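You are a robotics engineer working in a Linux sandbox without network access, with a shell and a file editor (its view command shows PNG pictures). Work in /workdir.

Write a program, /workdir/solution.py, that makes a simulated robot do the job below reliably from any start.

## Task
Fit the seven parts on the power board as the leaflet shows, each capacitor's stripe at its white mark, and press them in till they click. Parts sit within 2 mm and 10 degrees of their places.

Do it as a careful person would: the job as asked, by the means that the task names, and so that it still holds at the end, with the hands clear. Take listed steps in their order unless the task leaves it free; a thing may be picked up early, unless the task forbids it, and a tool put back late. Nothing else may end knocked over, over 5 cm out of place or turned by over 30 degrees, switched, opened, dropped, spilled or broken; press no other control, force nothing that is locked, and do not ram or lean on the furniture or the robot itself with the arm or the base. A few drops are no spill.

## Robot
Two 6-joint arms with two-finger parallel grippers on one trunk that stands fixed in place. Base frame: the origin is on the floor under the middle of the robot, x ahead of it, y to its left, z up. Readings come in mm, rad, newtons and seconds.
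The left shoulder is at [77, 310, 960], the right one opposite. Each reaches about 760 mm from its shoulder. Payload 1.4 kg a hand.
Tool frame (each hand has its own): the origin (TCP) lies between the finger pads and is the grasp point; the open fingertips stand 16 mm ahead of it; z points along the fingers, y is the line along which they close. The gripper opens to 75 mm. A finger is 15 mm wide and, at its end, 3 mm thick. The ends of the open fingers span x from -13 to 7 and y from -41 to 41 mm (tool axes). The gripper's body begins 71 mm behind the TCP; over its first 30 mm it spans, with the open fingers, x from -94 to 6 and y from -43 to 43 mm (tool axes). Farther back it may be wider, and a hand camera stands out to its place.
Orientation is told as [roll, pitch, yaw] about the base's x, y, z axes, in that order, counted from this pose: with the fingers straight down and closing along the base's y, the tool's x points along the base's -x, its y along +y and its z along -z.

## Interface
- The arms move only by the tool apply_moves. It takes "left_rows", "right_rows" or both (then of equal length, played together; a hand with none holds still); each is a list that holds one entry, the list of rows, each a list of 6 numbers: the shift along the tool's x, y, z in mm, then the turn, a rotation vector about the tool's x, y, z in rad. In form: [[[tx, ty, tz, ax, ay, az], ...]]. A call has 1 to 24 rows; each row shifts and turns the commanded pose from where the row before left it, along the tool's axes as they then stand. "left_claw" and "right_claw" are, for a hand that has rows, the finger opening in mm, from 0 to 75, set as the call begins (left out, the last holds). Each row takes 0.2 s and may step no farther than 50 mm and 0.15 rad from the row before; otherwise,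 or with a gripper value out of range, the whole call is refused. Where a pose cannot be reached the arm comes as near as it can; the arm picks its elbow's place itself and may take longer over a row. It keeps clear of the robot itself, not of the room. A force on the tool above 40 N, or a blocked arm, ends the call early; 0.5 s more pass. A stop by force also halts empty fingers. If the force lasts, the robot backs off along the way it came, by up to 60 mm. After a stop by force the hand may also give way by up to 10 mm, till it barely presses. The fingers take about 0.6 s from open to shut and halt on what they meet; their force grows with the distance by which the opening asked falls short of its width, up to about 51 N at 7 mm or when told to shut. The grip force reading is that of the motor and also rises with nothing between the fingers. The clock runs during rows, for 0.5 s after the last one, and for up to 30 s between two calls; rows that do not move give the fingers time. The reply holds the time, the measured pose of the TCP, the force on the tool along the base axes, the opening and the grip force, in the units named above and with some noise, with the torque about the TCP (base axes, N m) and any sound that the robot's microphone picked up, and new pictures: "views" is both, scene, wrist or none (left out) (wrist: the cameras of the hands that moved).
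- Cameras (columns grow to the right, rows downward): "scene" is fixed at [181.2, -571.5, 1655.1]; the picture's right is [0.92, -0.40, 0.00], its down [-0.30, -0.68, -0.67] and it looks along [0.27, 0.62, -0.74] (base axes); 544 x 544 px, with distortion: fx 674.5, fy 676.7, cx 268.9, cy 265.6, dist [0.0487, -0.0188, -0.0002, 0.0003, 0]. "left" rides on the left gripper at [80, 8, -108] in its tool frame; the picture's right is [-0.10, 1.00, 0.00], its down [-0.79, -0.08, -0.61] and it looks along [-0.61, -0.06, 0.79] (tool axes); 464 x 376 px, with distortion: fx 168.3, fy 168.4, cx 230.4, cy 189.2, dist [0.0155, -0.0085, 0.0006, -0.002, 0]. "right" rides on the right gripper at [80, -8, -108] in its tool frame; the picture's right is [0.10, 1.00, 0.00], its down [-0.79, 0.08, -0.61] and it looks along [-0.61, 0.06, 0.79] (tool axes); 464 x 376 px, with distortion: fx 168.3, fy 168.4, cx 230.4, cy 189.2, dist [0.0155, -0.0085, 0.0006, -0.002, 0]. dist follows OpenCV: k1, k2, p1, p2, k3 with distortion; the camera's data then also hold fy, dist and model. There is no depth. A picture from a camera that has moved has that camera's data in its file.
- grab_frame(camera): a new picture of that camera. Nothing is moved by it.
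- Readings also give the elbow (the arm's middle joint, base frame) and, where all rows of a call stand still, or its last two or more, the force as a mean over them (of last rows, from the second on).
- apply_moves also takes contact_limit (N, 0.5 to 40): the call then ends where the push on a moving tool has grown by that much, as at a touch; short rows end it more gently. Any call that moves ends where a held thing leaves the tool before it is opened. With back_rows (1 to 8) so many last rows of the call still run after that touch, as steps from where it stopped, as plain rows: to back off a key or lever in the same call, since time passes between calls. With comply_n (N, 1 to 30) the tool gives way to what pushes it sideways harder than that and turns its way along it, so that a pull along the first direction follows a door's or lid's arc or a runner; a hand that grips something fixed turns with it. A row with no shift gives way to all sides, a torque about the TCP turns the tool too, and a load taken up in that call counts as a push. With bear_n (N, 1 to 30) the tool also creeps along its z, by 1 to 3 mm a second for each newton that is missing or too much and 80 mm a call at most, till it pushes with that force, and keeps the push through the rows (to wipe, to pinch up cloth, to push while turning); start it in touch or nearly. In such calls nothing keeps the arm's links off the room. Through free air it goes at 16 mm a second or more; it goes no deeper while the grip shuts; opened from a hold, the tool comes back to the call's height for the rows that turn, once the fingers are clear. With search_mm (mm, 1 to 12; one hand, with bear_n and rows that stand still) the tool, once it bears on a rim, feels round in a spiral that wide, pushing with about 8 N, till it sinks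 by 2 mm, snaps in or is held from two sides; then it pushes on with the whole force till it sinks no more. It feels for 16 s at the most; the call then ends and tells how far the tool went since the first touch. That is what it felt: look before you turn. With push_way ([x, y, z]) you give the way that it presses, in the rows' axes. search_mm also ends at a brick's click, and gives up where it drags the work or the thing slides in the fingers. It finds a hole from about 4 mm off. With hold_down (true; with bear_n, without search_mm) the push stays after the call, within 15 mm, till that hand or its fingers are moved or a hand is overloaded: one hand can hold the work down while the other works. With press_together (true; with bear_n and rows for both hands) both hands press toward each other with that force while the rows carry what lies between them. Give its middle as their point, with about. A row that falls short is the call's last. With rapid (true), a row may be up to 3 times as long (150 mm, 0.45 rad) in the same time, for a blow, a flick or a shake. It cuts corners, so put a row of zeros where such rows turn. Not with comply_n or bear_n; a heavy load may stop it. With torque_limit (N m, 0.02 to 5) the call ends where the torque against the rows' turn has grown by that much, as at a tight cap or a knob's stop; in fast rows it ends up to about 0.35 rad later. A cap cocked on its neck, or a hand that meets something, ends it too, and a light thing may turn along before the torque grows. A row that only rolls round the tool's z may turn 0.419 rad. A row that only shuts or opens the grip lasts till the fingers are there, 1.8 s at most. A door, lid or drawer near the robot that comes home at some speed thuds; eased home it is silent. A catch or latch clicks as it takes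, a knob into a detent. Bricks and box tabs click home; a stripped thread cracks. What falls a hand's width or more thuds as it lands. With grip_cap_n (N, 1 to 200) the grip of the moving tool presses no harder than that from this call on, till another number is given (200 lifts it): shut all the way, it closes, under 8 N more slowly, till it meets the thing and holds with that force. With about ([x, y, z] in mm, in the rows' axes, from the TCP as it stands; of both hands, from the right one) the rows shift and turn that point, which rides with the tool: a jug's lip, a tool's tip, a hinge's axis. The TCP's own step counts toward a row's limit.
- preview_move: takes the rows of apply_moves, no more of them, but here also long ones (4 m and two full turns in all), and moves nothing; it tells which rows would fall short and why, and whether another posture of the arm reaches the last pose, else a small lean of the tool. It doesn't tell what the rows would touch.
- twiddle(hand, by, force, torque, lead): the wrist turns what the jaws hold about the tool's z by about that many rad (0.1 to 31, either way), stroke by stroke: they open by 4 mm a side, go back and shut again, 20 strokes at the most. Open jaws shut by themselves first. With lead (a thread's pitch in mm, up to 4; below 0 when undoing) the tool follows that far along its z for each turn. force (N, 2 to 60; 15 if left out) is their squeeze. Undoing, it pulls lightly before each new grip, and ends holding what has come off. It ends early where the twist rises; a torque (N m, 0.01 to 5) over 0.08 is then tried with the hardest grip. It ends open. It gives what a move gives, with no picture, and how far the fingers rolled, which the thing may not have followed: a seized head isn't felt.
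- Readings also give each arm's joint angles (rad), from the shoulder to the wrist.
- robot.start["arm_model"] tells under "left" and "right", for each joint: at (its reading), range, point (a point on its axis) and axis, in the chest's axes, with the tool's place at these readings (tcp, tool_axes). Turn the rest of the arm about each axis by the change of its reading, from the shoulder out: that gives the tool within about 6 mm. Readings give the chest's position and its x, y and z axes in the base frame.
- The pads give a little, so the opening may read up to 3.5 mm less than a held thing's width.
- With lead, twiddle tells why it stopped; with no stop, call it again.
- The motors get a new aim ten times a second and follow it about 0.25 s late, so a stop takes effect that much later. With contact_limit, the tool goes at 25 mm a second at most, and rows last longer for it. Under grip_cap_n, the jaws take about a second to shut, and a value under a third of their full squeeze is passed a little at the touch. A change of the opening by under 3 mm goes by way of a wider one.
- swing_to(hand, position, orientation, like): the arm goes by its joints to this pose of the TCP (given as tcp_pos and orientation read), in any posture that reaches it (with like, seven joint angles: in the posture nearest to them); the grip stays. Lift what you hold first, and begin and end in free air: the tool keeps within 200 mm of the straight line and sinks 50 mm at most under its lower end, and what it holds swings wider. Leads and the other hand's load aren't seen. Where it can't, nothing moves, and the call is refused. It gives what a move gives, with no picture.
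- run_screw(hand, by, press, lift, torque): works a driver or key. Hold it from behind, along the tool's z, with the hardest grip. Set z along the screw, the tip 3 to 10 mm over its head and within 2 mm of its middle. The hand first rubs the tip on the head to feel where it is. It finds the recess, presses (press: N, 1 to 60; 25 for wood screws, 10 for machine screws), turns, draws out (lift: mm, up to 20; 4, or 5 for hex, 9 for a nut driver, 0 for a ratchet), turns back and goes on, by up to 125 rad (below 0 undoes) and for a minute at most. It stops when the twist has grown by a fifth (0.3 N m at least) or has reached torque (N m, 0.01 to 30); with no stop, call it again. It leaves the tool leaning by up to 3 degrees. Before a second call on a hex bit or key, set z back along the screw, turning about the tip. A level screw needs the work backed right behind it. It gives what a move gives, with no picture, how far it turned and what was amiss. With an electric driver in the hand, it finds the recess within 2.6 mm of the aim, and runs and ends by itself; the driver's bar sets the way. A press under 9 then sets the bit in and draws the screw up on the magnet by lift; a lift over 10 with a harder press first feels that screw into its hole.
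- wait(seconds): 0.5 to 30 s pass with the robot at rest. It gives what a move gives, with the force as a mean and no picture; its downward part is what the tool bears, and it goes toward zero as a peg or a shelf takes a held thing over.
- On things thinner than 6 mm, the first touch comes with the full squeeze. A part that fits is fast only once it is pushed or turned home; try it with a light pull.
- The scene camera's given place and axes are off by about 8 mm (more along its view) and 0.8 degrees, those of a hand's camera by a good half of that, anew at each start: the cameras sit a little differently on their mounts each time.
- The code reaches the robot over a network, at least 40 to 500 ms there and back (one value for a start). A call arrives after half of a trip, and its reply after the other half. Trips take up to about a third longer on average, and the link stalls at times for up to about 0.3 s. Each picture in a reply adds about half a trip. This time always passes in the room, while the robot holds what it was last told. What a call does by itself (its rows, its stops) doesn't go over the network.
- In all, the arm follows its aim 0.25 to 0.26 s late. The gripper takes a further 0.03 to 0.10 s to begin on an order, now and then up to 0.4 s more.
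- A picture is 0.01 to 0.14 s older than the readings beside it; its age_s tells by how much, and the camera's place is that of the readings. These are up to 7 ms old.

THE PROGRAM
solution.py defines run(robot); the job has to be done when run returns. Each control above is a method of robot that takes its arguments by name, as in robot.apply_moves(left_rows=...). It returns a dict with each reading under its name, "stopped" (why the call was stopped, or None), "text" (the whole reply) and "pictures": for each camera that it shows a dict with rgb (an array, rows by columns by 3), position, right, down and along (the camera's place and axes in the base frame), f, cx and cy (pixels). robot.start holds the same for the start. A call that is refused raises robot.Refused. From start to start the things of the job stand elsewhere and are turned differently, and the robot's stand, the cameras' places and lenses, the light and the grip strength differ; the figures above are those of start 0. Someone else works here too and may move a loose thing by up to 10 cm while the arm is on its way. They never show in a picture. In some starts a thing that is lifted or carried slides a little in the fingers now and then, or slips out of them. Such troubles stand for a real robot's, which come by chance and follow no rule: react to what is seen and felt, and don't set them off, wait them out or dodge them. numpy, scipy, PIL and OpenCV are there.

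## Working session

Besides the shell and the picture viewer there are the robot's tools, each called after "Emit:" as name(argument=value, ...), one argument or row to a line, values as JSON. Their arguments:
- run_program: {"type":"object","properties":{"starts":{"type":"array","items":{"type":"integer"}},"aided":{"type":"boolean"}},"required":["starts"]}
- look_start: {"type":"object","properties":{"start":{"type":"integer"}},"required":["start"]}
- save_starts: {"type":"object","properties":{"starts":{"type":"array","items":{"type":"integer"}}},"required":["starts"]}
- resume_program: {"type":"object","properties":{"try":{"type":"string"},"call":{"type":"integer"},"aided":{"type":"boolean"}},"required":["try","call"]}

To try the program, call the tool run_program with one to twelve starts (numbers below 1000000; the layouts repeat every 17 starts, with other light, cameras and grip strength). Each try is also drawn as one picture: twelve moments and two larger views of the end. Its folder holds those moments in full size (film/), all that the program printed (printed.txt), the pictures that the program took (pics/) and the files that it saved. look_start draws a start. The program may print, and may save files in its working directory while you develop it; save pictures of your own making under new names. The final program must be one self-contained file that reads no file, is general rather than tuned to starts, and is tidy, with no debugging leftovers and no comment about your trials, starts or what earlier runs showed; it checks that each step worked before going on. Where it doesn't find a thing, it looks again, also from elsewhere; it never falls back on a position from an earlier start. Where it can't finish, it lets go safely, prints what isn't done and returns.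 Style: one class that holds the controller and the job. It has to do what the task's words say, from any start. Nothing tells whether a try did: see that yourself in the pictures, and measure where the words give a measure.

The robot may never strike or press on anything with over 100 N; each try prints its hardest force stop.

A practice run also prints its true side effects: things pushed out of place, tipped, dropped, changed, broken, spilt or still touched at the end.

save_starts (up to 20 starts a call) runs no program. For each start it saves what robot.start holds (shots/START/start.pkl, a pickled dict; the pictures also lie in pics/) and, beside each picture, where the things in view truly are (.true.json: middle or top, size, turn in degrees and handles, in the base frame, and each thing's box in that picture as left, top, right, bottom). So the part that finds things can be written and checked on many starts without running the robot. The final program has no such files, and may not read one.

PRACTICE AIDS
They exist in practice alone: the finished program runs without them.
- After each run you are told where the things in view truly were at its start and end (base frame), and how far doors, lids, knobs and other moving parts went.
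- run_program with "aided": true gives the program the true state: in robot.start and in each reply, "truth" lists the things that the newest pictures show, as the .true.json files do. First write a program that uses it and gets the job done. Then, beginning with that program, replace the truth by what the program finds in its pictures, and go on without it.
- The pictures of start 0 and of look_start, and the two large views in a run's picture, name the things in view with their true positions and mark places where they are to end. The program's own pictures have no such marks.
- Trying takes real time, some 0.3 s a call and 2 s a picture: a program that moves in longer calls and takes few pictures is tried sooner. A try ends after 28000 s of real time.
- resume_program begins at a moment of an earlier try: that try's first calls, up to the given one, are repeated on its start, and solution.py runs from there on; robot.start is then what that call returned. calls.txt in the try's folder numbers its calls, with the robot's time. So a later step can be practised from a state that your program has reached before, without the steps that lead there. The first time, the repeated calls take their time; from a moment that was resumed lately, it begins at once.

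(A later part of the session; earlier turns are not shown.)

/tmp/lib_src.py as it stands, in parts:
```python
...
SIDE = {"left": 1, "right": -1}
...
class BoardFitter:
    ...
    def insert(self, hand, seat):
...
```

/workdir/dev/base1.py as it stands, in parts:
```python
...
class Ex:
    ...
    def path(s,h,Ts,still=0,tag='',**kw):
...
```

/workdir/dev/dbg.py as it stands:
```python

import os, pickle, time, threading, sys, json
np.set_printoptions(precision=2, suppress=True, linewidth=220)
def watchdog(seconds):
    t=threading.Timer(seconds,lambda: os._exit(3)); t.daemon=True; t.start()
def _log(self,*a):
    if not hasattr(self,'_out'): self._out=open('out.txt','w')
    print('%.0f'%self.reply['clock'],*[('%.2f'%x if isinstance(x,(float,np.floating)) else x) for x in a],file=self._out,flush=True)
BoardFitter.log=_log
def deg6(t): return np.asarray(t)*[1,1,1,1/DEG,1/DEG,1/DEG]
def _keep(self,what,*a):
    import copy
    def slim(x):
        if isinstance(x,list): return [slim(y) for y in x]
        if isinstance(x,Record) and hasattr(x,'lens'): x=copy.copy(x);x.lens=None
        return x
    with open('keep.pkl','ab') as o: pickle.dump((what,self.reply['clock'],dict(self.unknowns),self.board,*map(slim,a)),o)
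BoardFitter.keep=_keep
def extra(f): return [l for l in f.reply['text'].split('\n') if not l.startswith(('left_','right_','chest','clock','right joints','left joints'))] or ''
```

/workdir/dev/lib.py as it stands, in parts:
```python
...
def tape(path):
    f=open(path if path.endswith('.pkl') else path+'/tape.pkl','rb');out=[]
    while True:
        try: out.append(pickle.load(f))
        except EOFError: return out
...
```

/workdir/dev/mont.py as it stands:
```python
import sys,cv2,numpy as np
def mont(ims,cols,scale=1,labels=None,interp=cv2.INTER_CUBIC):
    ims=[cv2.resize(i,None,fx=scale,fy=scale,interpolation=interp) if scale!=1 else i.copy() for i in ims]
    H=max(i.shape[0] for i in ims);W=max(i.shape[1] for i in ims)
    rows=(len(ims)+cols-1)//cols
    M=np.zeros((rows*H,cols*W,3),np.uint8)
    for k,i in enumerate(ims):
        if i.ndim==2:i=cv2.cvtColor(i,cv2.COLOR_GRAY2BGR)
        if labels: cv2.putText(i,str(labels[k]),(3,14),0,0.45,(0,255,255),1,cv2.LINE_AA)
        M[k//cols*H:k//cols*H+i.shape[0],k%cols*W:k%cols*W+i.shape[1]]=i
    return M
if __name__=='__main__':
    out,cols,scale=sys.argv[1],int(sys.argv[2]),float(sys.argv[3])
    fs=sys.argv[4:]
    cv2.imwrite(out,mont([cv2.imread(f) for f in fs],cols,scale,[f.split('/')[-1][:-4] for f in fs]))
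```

```bash
cd /workdir && cat > /tmp/a.py <<'E'
import sys;sys.path.insert(0,'/workdir/dev')
from lib import *
d=sorted(glob.glob('/workdir/runs/014*'))[0];print(d)
T=tape(d)
print(len(T))
for n,name,k,tag,r in T[:3]+T[-3:]:
    print(n,name,tag,{a:(b if 'rows' not in a else len(b[0])) for a,b in k.items()})
    print(r['text'][:900]); print(r.get('truth'))
E
OMP_NUM_THREADS=1 timeout 100 python3 /tmp/a.py | cut -c1-1500
```

```text
/workdir/runs/014_start1700
103
0 start  {}
clock: 0.0
left_tcp_pos: [272.7, 451.3, 983.1]
left_orientation: [0.012, 0.008, 0.003]
left_ft_force: [0.5, 0.3, -0.2]
left_moment: [0.05, -0.03, 0.0]
left_grip_width: 75.1
left_gripper_force: 0.1
left_joint angles: [-0.524, 0.099, 0.0, 1.71, 1.333, 1.585, -0.522]
left_elbow: [100.8, 322.8, 1221.9]
right_tcp_pos: [304.9, -133.2, 985.5]
right_orientation: [0.009, 0.002, 0.007]
right_ft_force: [-0.2, 0.9, 0.0]
right_moment: [-0.03, -0.02, 0.02]
right_grip_width: 75.1
right_gripper_force: 0.0
right_joint angles: [0.52, 0.234, 0.0, 1.543, 1.363, 1.562, 0.513]
right_elbow: [130.1, -257.9, 1215.0]
chest position: [-0.0, -0.0, 960.0]
chest axes: [[1.0, 0.0004, 0.0], [-0.0004, 1.0, 0.0], [0.0, 0.0, 1.0]]
[{'name': 'barrel jack', 'centre': [505.0, -135.0, 779.0], 'size': [22.0, 13.0, 16.0], 'yaw': -86.0, 'tilt': 0, 'foot_top_z': [771.0, 787.0]}, {'name': 'ring choke', 'centre': [361.0, 237.0, 782.0], 'size': [22.0, 14.0, 29.0], 'yaw': 45.0, 'tilt': 95, 'foot_top_z': [774.0, 791.0]}, {'name': 'small capacitor', 'centre': [361.0, -101.0, 773.0], 'size': [13.0, 13.0, 26.0], 'yaw': -94.0, 'tilt': 180, 'foot_top_z': [760.0, 786.0]}, {'name': 'small capacitor', 'centre': [402.0, -142.0, 785.0], 'size': [13.0, 13.0, 26.0], 'yaw': 4.0, 'tilt': 0, 'foot_top_z': [771.0, 798.0]}, {'name': 'transformer', 'centre': [446.0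, 256.0, 786.0], 'size': [30.0, 26.0, 30.0], 'yaw': -70.0, 'tilt': 0, 'foot_top_z': [771.0, 801.0]}, {'name': 'heat sink', 'centre': [528.0, 220.0, 768.0], 'size': [24.0, 15.0, 32.0], 'yaw': -111.0, 'tilt': 108, 'foot_top_z': [756.0, 780.0]}, {'name': 'large capacitor', 'centre': [452.0, -138.0, 790.0], 'size': [22.0, 22.0, 36.0], 'yaw': -176.0, 'tilt': 0, 'foot_top_z': [771.0, 808.0]}, {'name': 'right parts block', 'centre': [432.0, -140.0, 768.0], 'size': [56.0, 200.0, 16.0], 'yaw': -86.0, 'tilt': 0, 'foot_top_z': [760.0, 776.0]}, {'name': 'left parts block', 'centre': [446.0, 256.0, 768.0], 'size': [56.0, 200.0, 16.0], 'yaw': -70.0, 'tilt': 0, 'foot_top_z': [760.0, 776.0]}, {'name': 'power board leaflet', 'centre': [729.0, -57.0, 893.0], 'size': [420.0, 193.0, 265.0], 'yaw': -88.0, 'tilt': 0, 'foot_top_z': [760.0, 1025.0]}]
1 apply_moves  {'left_rows': 12, 'left_claw': 75.0, 'right_rows': 12, 'right_claw': 75.0, 'views': 'wrist'}
clock: 6.1
left_tcp_pos: [384.1, 99.8, 963.3]
left_orientation: [-0.003, -0.326, -0.262]
left_ft_force: [-1.1, 0.0, 0.7]
left_mean force: [-1.09, 0.61, -0.36]
left_moment: [0.02, -0.02, -0.07]
left_grip_width: 75.1
left_gripper_force: 0.1
left_joint angles: [0.56, 0.286, 0.0, 1.555, 0.986, 1.662, 0.284]
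left_elbow: [139.9, 249.0, 1215.1]
right_tcp_pos: [385.5, -103.7, 965.6]
right_orientation: [0.003, -0.321, 0.256]
right_ft_force: [0.2, -0.3, 0.6]
right_mean force: [-0.04, -0.09, 0.44]
right_moment: [0.02, 0.03, -0.03]
right_grip_width: 75.1
right_gripper_force: 0.0
right_joint angles: [0.55, 0.288, 0.0, 1.545, 1.0, 1.658, 0.278]
right_elbow: [139.7, -249.9, 1214.6]
left joints allow a turn about the tool's z of: [2.443, -1.745]
right joints allow a turn about the tool's z of: [1.745, -2.443]
chest position: [-0.0, -0.0, 960.0]
chest axes: [[1.0, 0.0, 0.0], [0.0, 1.0, 0.0], [0.0, 0.0, 1
[{'name': 'barrel jack', 'centre': [505.0, -135.0, 779.0], 'size': [22.0, 13.0, 16.0], 'yaw': -86.0, 'tilt': 0, 'foot_top_z': [771.0, 787.0]}, {'name': 'ring choke', 'centre': [361.0, 237.0, 782.0], 'size': [22.0, 14.0, 29.0], 'yaw': 45.0, 'tilt': 95, 'foot_top_z': [774.0, 791.0]}, {'name': 'small capacitor', 'centre': [361.0, -101.0, 773.0], 'size': [13.0, 13.0, 26.0], 'yaw': -94.0, 'tilt': 180, 'foot_top_z': [760.0, 786.0]}, {'name': 'small capacitor', 'centre': [402.0, -142.0, 785.0], 'size': [13.0, 13.0, 26.0], 'yaw': 4.0, 'tilt': 0, 'foot_top_z': [771.0, 798.0]}, {'name': 'transformer', 'centre': [446.0, 256.0, 786.0], 'size': [30.0, 26.0, 30.0], 'yaw': -70.0, 'tilt': 0, 'foot_top_z': [771.0, 801.0]}, {'name': 'heat sink', 'centre': [528.0, 220.0, 768.0], 'size': [24.0, 15.0, 32.0], 'yaw': -111.0, 'tilt': 108, 'foot_top_z': [756.0, 780.0]}, {'name': 'large capacitor', 'centre': [452.0, -138.0, 790.0], 'size': [22.0, 22.0, 36.0], 'yaw': -176.0, 'tilt': 0, 'foot_top_z': [771.0, 808.0]}, {'name': 'right parts block', 'centre': [432.0, -140.0, 768.0], 'size': [56.0, 200.0, 16.0], 'yaw': -86.0, 'tilt': 0, 'foot_top_z': [760.0, 776.0]}, {'name': 'left parts block', 'centre': [446.0, 256.0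, 768.0], 'size': [56.0, 200.0, 16.0], 'yaw': -70.0, 'tilt': 0, 'foot_top_z': [760.0, 776.0]}, {'name': 'power board leaflet', 'centre': [729.0, -57.0, 893.0], 'size': [420.0, 193.0, 265.0], 'yaw': -88.0, 'tilt': 0, 'foot_top_z': [760.0, 1025.0]}]
2 apply_moves  {'right_rows': 8, 'right_claw': 75.0}
clock: 10.2
left_tcp_pos: [384.2, 99.6, 963.5]
left_orientation: [-0.003, -0.326, -0.262]
left_ft_force: [-0.2, 0.6, -0.1]
left_moment: [-0.01, 0.02, -0.01]
left_grip_width: 75.1
left_gripper_force: 0.1
left_joint angles: [0.562, 0.286, 0.0, 1.555, 0.986, 1.662, 0.284]
left_elbow: [139.9, 249.0, 1215.1]
right_tcp_pos: [269.6, -297.7, 962.4]
right_orientation: [-0.004, -0.265, 0.0]
right_ft_force: [1.2, 1.0, 1.3]
right_moment: [0.02, 0.04, -0.02]
right_grip_width: 75.1
right_gripper_force: 0.0
right_joint angles: [0.014, -0.319, 0.0, 2.15, 1.045, 1.58, 0.014]
right_elbow: [-2.5, -300.1, 1211.9]
right joints allow a turn about the tool's z of: [2.269, -2.269]
chest position: [-0.0, -0.0, 960.0]
chest axes: [[1.0, 0.0, 0.0], [0.0, 1.0, 0.0], [0.0, 0.0, 1.0]]
[{'name': 'barrel jack', 'centre': [505.0, -135.0, 779.0], 'size': [22.0, 13.0, 16.0], 'yaw': -86.0, 'tilt': 0, 'foot_top_z': [771.0, 787.0]}, {'name': 'ring choke', 'centre': [361.0, 237.0, 782.0], 'size': [22.0, 14.0, 29.0], 'yaw': 45.0, 'tilt': 95, 'foot_top_z': [774.0, 791.0]}, {'name': 'small capacitor', 'centre': [361.0, -101.0, 773.0], 'size': [13.0, 13.0, 26.0], 'yaw': -94.0, 'tilt': 180, 'foot_top_z': [760.0, 786.0]}, {'name': 'small capacitor', 'centre': [402.0, -142.0, 785.0], 'size': [13.0, 13.0, 26.0], 'yaw': 4.0, 'tilt': 0, 'foot_top_z': [771.0, 798.0]}, {'name': 'transformer', 'centre': [446.0, 256.0, 786.0], 'size': [30.0, 26.0, 30.0], 'yaw': -70.0, 'tilt': 0, 'foot_top_z': [771.0, 801.0]}, {'name': 'heat sink',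 'centre': [528.0, 220.0, 768.0], 'size': [24.0, 15.0, 32.0], 'yaw': -111.0, 'tilt': 108, 'foot_top_z': [756.0, 780.0]}, {'name': 'large capacitor', 'centre': [452.0, -138.0, 790.0], 'size': [22.0, 22.0, 36.0], 'yaw': -176.0, 'tilt': 0, 'foot_top_z': [771.0, 808.0]}, {'name': 'left parts block', 'centre': [446.0, 256.0, 768.0], 'size': [56.0, 200.0, 16.0], 'yaw': -70.0, 'tilt': 0, 'foot_top_z': [760.0, 776.0]}, {'name': 'right parts block', 'centre': [432.0, -140.0, 768.0], 'size': [56.0, 200.0, 16.0], 'yaw': -86.0, 'tilt': 0, 'foot_top_z': [760.0, 776.0]}, {'name': 'power board leaflet', 'centre': [729.0, -57.0, 893.0], 'size': [420.0, 193.0, 265.0], 'yaw': -88.0, 'tilt': 0, 'foot_top_z': [760.0, 1025.0]}]
100 apply_moves  {'left_rows': 2, 'left_claw': 0.0, 'views': 'wrist'}
clock: 389.8
left_tcp_pos: [496.4, -10.2, 826.9]
left_orientation: [-0.009, -0.234, 0.061]
left_ft_force: [1.5, -0.8, -0.8]
left_moment: [0.01, 0.05, -0.02]
left_grip_width: 29.3
left_gripper_force: 49.8
left_joint angles: [0.611, 1.312, 0.0, 0.323, 1.316, 1.709, 0.658]
left_elbow: [283.3, 142.1, 1028.4]
right_tcp_pos: [269.3, -302.1, 966.2]
right_orientation: [0.0, -0.281, -0.01]
right_ft_force: [0.2, -0.1, 0.1]
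right_moment: [-0.01, 0.02, -0.01]
right_grip_width: 75.1
right_gripper_force: 0.0
right_joint angles: [-0.01, -0.337, 0.0, 2.149, 1.051, 1.571, 0.0]
right_elbow: [-8.2, -299.2, 1211.0]
left joints allow a turn about the tool's z of: [0.0, -1.396]
chest position: [-0.0, -0.0, 960.0]
chest axes: [[1.0, 0.0, 0.0], [0.0, 1.0, 0.0], [0.0, 0.0, 1.0]]
stops so far: 1, the hardest at 40 N
[{'name': 'barrel jack', 'centre': [505.0, -135.0, 779.0], 'size': [22.0, 13.0, 16.0], 'yaw': -86.0, 'tilt': 0, 'foot_top_z': [771.0, 787.0]}, {'name': 'ring choke', 'centre': [361.0, 237.0, 782.0], 'size': [22.0, 14.0, 29.0], 'yaw': 45.0, 'tilt': 95, 'foot_top_z': [774.0, 791.0]}, {'name': 'small capacitor', 'centre': [361.0, -101.0, 773.0], 'size': [13.0, 13.0, 26.0], 'yaw': -94.0, 'tilt': 180, 'foot_top_z': [760.0, 786.0]}, {'name': 'small capacitor', 'centre': [402.0, -142.0, 785.0], 'size': [13.0, 13.0, 26.0], 'yaw': 4.0, 'tilt': 0, 'foot_top_z': [771.0, 798.0]}, {'name': 'transformer', 'centre': [490.0, 5.0, 808.0], 'size': [30.0, 26.0, 30.0], 'yaw': -89.0, 'tilt': 2, 'foot_top_z': [792.0, 823.0]}, {'name': 'heat sink', 'centre': [528.0, 220.0, 768.0], 'size': [24.0, 15.0, 32.0], 'yaw': -111.0, 'tilt': 108, 'foot_top_z': [756.0, 780.0]}, {'name': 'large capacitor', 'centre': [452.0, -138.0, 790.0], 'size': [22.0, 22.0, 36.0], 'yaw': -176.0, 'tilt': 0, 'foot_top_z': [771.0, 808.0]}, {'name': 'right parts block', 'centre': [432.0, -140.0, 768.0], 'size': [56.0, 200.0, 16.0], 'yaw': -86.0, 'tilt': 0, 'foot_top_z': [760.0, 776.0]}, {'name': 'power board leaflet', 'centre': [729.0, -57.0, 893.0], 'size': [420.0, 193.0, 265.0], 'yaw': -88.0, 'tilt': 0, 'foot_top_z': [760.0, 1025.0]}, {'name': 'left parts block', 'centre': [446.0, 256.0, 768.0], 'size': [56.0, 200.0, 16.0], 'yaw': -70.0, 'tilt':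 0, 'foot_top_z': [760.0, 776.0]}]
101 apply_moves  {'left_rows': 2, 'left_claw': 0.0}
clock: 391.5
left_tcp_pos: [493.5, -9.4, 828.1]
left_orientation: [-0.005, -0.229, 0.059]
left_ft_force: [-1.4, 1.5, 0.6]
left_moment: [0.0, -0.03, -0.02]
left_grip_width: 29.3
left_gripper_force: 49.3
left_joint angles: [0.613, 1.285, 0.0, 0.374, 1.3, 1.707, 0.658]
left_elbow: [284.0, 145.5, 1034.6]
right_tcp_pos: [269.3, -302.1, 966.3]
right_orientation: [0.0, -0.281, -0.01]
right_ft_force: [-0.2, -0.1, 0.3]
right_moment: [0.01, 0.0, 0.01]
right_grip_width: 75.1
right_gripper_force: 0.1
right_joint angles: [-0.01, -0.337, 0.0, 2.147, 1.051, 1.571, 0.0]
right_elbow: [-8.2, -299.2, 1211.0]
left joints allow a turn about the tool's z of: [0.0, -1.396]
chest position: [-0.0, -0.0, 960.0]
chest axes: [[1.0, 0.0, 0.0], [0.0, 1.0, 0.0], [0.0, 0.0, 1.0]]
stops so far: 1, the hardest at 40 N
[{'name': 'barrel jack', 'centre': [505.0, -135.0, 779.0], 'size': [22.0, 13.0, 16.0], 'yaw': -86.0, 'tilt': 0, 'foot_top_z': [771.0, 787.0]}, {'name': 'ring choke', 'centre': [361.0, 237.0, 782.0], 'size': [22.0, 14.0, 29.0], 'yaw': 45.0, 'tilt': 95, 'foot_top_z': [774.0, 791.0]}, {'name': 'small capacitor', 'centre': [361.0, -101.0, 773.0], 'size': [13.0, 13.0, 26.0], 'yaw': -94.0, 'tilt': 180, 'foot_top_z': [760.0, 786.0]}, {'name': 'small capacitor', 'centre': [402.0, -142.0, 785.0], 'size': [13.0, 13.0, 26.0], 'yaw': 4.0, 'tilt': 0, 'foot_top_z': [771.0, 798.0]}, {'name': 'transformer', 'centre': [489.0, 6.0, 810.0], 'size': [30.0, 26.0, 30.0], 'yaw': -89.0, 'tilt': 2, 'foot_top_z': [794.0, 825.0]}, {'name': 'heat sink', 'centre': [528.0, 220.0, 768.0], 'size': [24.0, 15.0, 32.0], 'yaw': -111.0, 'tilt': 108, 'foot_top_z': [756.0, 780.0]}, {'name': 'large capacitor', 'centre': [452.0, -138.0, 790.0],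 'size': [22.0, 22.0, 36.0], 'yaw': -176.0, 'tilt': 0, 'foot_top_z': [771.0, 808.0]}, {'name': 'right parts block', 'centre': [432.0, -140.0, 768.0], 'size': [56.0, 200.0, 16.0], 'yaw': -86.0, 'tilt': 0, 'foot_top_z': [760.0, 776.0]}, {'name': 'power board leaflet', 'centre': [729.0, -57.0, 893.0], 'size': [420.0, 193.0, 265.0], 'yaw': -88.0, 'tilt': 0, 'foot_top_z': [760.0, 1025.0]}, {'name': 'left parts block', 'centre': [446.0, 256.0, 768.0], 'size': [56.0, 200.0, 16.0], 'yaw': -70.0, 'tilt': 0, 'foot_top_z': [760.0, 776.0]}]
102 apply_moves  {'left_rows': 3, 'left_claw': 38.0}
clock: 393.1
left_tcp_pos: [492.0, -8.1, 815.0]
left_orientation: [0.005, -0.215, 0.056]
left_ft_force: [1.2, -1.7, 1.8]
left_mean force: [1.4, -0.56, 0.85]
left_moment: [-0.02, 0.0, -0.02]
left_grip_width: 38.1
left_gripper_force: 0.0
left_joint angles: [0.613, 1.3, 0.0, 0.394, 1.281, 1.707, 0.658]
left_elbow: [283.9, 142.5, 1031.2]
right_tcp_pos: [269.3, -302.1, 966.3]
right_orientation: [0.0, -0.281, -0.01]
right_ft_force: [-0.3, 0.0, -0.3]
right_mean force: [-0.23, -0.19, -0.04]
right_moment: [-0.02, 0.0, 0.03]
right_grip_width: 75.1
right_gripper_force: 0.0
right_joint angles: [-0.01, -0.337, 0.0, 2.147, 1.051, 1.571, 0.0]
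right_elbow: [-8.2, -299.2, 1211.0]
left joints allow a turn about the tool's z of: [0.0, -1.396]
chest position: [-0.0, -0.0, 960.0]
chest axes: [[1.0, 0.0, 0.0], [0.0, 1.0, 0.0], [0.0, 0.0, 1.0]]
stops so far: 1, the hardest at 40 N
[{'name': 'barrel jack', 'centre': [505.0, -135.0, 779.0], 'size': [22.0, 13.0, 16.0], 'yaw': -86.0, 'tilt': 0, 'foot_top_z': [771.0, 787.0]}, {'name': 'ring choke', 'centre': [361.0, 237.0, 782.0], 'size': [22.0, 14.0, 29.0], 'yaw': 45.0, 'tilt': 95, 'foot_top_z': [774.0, 791.0]}, {'name': 'small capacitor', 'centre': [361.0, -101.0, 773.0], 'size': [13.0, 13.0, 26.0], 'yaw': -94.0, 'tilt': 180, 'foot_top_z': [760.0, 786.0]}, {'name': 'small capacitor', 'centre': [402.0, -142.0, 785.0], 'size': [13.0, 13.0, 26.0], 'yaw': 4.0, 'tilt': 0, 'foot_top_z': [771.0, 798.0]}, {'name': 'transformer', 'centre': [490.0, 5.0, 805.0], 'size': [30.0, 26.0, 30.0], 'yaw': -89.0, 'tilt': 0, 'foot_top_z': [790.0, 819.0]}, {'name': 'heat sink', 'centre': [528.0, 220.0, 768.0], 'size': [24.0, 15.0, 32.0], 'yaw': -111.0, 'tilt': 108, 'foot_top_z': [756.0, 780.0]}, {'name': 'large capacitor', 'centre': [452.0, -138.0, 790.0], 'size': [22.0, 22.0, 36.0], 'yaw': -176.0, 'tilt': 0, 'foot_top_z': [771.0, 808.0]}, {'name': 'right parts block', 'centre': [432.0, -140.0, 768.0], 'size': [56.0, 200.0, 16.0], 'yaw': -86.0, 'tilt': 0, 'foot_top_z': [760.0, 776.0]}, {'name': 'power board leaflet', 'centre': [729.0, -57.0, 893.0], 'size': [420.0, 193.0, 265.0], 'yaw': -88.0, 'tilt': 0, 'foot_top_z': [760.0, 1025.0]}, {'name': 'left parts block', 'centre': [446.0, 256.0, 768.0], 'size': [56.0, 200.0, 16.0], 'yaw': -70.0, 'tilt': 0, 'foot_top_z': [760.0, 776.0]}]
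```

```bash
cd /workdir && cat > /tmp/a.py <<'E'
import sys;sys.path.insert(0,'/workdir/dev')
from lib import *
T=tape('/workdir/runs/014_start1700')
P=[(n,h,p['rgb']) for n,name,k,tag,r in T for h,p in r.get('pictures',{}).items() if h in SIDE]
print([(n,h) for n,h,_ in P])
im=np.vstack([np.hstack([P[i][2] for i in r]) for r in ((2,6,12),(18,len(P)-8,len(P)-1))])
cv2.imwrite('/tmp/a.png',im[...,::-1])
for L in range(17):
    a=pickle.load(open(f'/tmp/fit{L}.pkl','rb'))
    print(L,[(n[:3],np.rint(p[:3,3]).astype(int).tolist(),round(p[2,2],2)) for n,p,*_ in a[0]],list(a[1]))
E
OMP_NUM_THREADS=1 timeout 100 python3 /tmp/a.py | cut -c1-500
```

```text
[(0, 'right'), (0, 'left'), (1, 'right'), (1, 'left'), (3, 'left'), (4, 'left'), (5, 'left'), (6, 'left'), (8, 'left'), (9, 'left'), (10, 'left'), (11, 'left'), (13, 'right'), (14, 'right'), (15, 'right'), (16, 'right'), (17, 'right'), (18, 'right'), (19, 'right'), (20, 'right'), (22, 'left'), (24, 'left'), (26, 'left'), (28, 'left'), (29, 'left'), (36, 'left'), (39, 'left'), (41, 'left'), (55, 'left'), (57, 'left'), (59, 'left'), (61, 'left'), (65, 'left'), (68, 'left'), (79, 'left'), (82, 'lef
0 [('bar', [507, -122, 775], np.float64(1.0)), ('rin', [360, 240, 783], np.float64(-0.11)), ('sma', [362, -91, 781], np.float64(-1.0)), ('sma', [405, -131, 776], np.float64(1.0)), ('tra', [438, 269, 776], np.float64(1.0)), ('hea', [532, 235, 771], np.float64(-0.32)), ('lar', [454, -126, 774], np.float64(1.0))] ['holder', 'tabs', 'leaflet', 'first block', 'second block']
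1 [('bar', [501, -183, 776], np.float64(1.0)), ('rin', [406, 160, 782], np.float64(-0.1)), ('sma', [364, -241, 776], np.float64(1.0)), ('sma', [387, -139, 765], np.float64(-0.0)), ('tra', [449, 158, 776], np.float64(1.0)), ('hea', [507, 172, 777], np.float64(1.0)), ('lar', [452, -203, 776], np.float64(1.0))] ['holder', 'tabs', 'leaflet', 'first block', 'second block']
2 [('bar', [630, 160, 774], np.float64(0.97)), ('rin', [509, 304, 766], np.float64(-0.13)), ('sma', [351, -270, 777], np.float64(1.0)), ('sma', [393, -255, 777], np.float64(1.0)), ('tra', [546, 214, 775], np.float64(1.0)), ('lar', [440, -240, 775], np.float64(1.0))] ['holder', 'tabs', 'leaflet', 'first block', 'second block']
3 [('bar', [540, -125, 776], np.float64(1.0)), ('rin', [274, 305, 767], np.float64(-0.14)), ('sma', [402, -175, 776], np.float64(1.0)), ('sma', [444, -160, 776], np.float64(1.0)), ('tra', [372, 259, 776], np.float64(1.0)), ('hea', [430, 271, 777], np.float64(1.0)), ('lar', [491, -142, 775], np.float64(1.0))] ['holder', 'tabs', 'leaflet', 'first block', 'second block']
4 [('bar', [598, -185, 779], np.float64(1.0)), ('rin', [263, 237, 784], np.float64(-0.12)), ('sma', [464, -224, 776], np.float64(1.0)), ('sma', [506, -210, 776], np.float64(1.0)), ('tra', [322, 223, 776], np.float64(1.0)), ('hea', [376, 198, 776], np.float64(1.0)), ('lar', [553, -192, 774], np.float64(1.0))] ['holder', 'tabs', 'leaflet', 'first block', 'second block']
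5 [('bar', [467, -118, 779], np.float64(0.81)), ('rin', [499, 280, 782], np.float64(-0.12)), ('sma', [319, -111, 782], np.float64(-0.0)), ('sma', [368, -148, 782], np.float64(-0.0)), ('tra', [437, 243, 776], np.float64(1.0)), ('hea', [288, 211, 771], np.float64(-0.31)), ('lar', [418, -130, 775], np.float64(1.0))] ['holder', 'tabs', 'leaflet', 'first block', 'second block']
6 [('bar', [511, -218, 776], np.float64(1.0)), ('rin', [382, 302, 776], np.float64(1.0)), ('sma', [300, -192, 767], np.float64(0.0)), ('sma', [409, -205, 777], np.float64(1.0)), ('tra', [435, 285, 776], np.float64(1.0)), ('hea', [560, 246, 772], np.float64(-0.32)), ('lar', [481, -158, 791], np.float64(-1.0))] ['holder', 'tabs', 'leaflet', 'first block', 'second block']
7 [('rin', [273, 249, 783], np.float64(-0.09)), ('sma', [391, -155, 781], np.float64(-0.0)), ('sma', [352, -155, 775], np.float64(1.0)), ('tra', [319, 241, 776], np.float64(1.0)), ('hea', [378, 231, 776], np.float64(1.0)), ('lar', [446, -139, 774], np.float64(1.0))] ['holder', 'tabs', 'leaflet', 'first block', 'second block']
8 [('bar', [458, -194, 776], np.float64(1.0)), ('rin', [384, 145, 775], np.float64(1.0)), ('sma', [340, -249, 783], np.float64(-0.0)), ('sma', [361, -230, 776], np.float64(1.0)), ('tra', [440, 144, 775], np.float64(1.0)), ('hea', [490, 138, 783], np.float64(0.0)), ('lar', [408, -212, 776], np.float64(1.0))] ['holder', 'tabs', 'leaflet', 'first block', 'second block']
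9 [('bar', [491, -262, 782], np.float64(-0.01)), ('rin', [456, 201, 775], np.float64(1.0)), ('sma', [398, -197, 776], np.float64(1.0)), ('sma', [358, -176, 776], np.float64(1.0)), ('tra', [510, 216, 775], np.float64(1.0)), ('hea', [567, 230, 776], np.float64(1.0)), ('lar', [444, -220, 776], np.float64(1.0))] ['holder', 'tabs', 'leaflet', 'first block', 'second block']
10 [('bar', [449, -181, 775], np.float64(1.0)), ('rin', [337, 218, 775], np.float64(1.0)), ('sma', [316, -246, 776], np.float64(1.0)), ('sma', [357, -226, 776], np.float64(1.0)), ('tra', [384, 246, 776], np.float64(1.0)), ('hea', [409, 271, 784], np.float64(-0.03)), ('lar', [440, -256, 770], np.float64(0.0))] ['holder', 'tabs', 'leaflet', 'first block', 'second block']
11 [('bar', [634, -205, 781], np.float64(-0.03)), ('rin', [350, 229, 782], np.float64(-0.11)), ('sma', [486, -184, 776], np.float64(1.0)), ('sma', [531, -188, 775], np.float64(1.0)), ('tra', [426, 253, 775], np.float64(1.0)), ('hea', [479, 280, 776], np.float64(1.0)), ('lar', [582, -193, 775], np.float64(1.0))] ['holder', 'tabs', 'leaflet', 'first block', 'second block']
12 [('bar', [414, -268, 776], np.float64(1.0)), ('sma', [266, -344, 783], np.float64(-0.02)), ('sma', [299, -318, 783], np.float64(-0.0)), ('hea', [325, 142, 771], np.float64(0.09)), ('lar', [350, -306, 787], np.float64(0.0))] ['holder', 'tabs', 'leaflet', 'first block', 'second block']
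13 [('bar', [647, -212, 776], np.float64(1.0)), ('rin', [347, 271, 783], np.float64(-0.11)), ('sma', [557, -163, 777], np.float64(1.0)), ('sma', [517, -142, 777], np.float64(1.0)), ('tra', [397, 292, 776], np.float64(1.0)), ('hea', [571, -210, 786], np.float64(-0.5))] ['holder', 'tabs', 'leaflet', 'first block', 'second block']
14 [('rin', [250, 257, 782], np.float64(-0.09)), ('sma', [554, -144, 766], np.float64(-0.01)), ('sma', [466, -153, 782], np.float64(-0.02)), ('hea', [630, -247, 770], np.float64(0.52)), ('lar', [564, -209, 787], np.float64(-0.01))] ['holder', 'tabs', 'leaflet', 'first block', 'second block']
15 [('bar', [611, -237, 771], np.float64(-1.0)), ('rin', [374, 264, 775], np.float64(1.0)), ('sma', [457, -241, 776], np.float64(1.0)), ('sma', [518, -216, 782], np.float64(0.0)), ('tra', [420, 293, 775], np.float64(1.0)), ('hea', [488, 353, 783], np.float64(0.02)), ('lar', [546, -207, 775], np.float64(1.0))] ['holder', 'tabs', 'leaflet', 'first block', 'second block']
16 [('bar', [487, -249, 776], np.float64(1.0)), ('rin', [503, 198, 775], np.float64(1.0)), ('sma', [344, -283, 777], np.float64(1.0)), ('sma', [388, -272, 777], np.float64(1.0)), ('tra', [558, 203, 776], np.float64(1.0)), ('hea', [617, 210, 777], np.float64(1.0)), ('lar', [437, -261, 776], np.float64(1.0))] ['holder', 'tabs', 'leaflet', 'first block', 'second block']
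```

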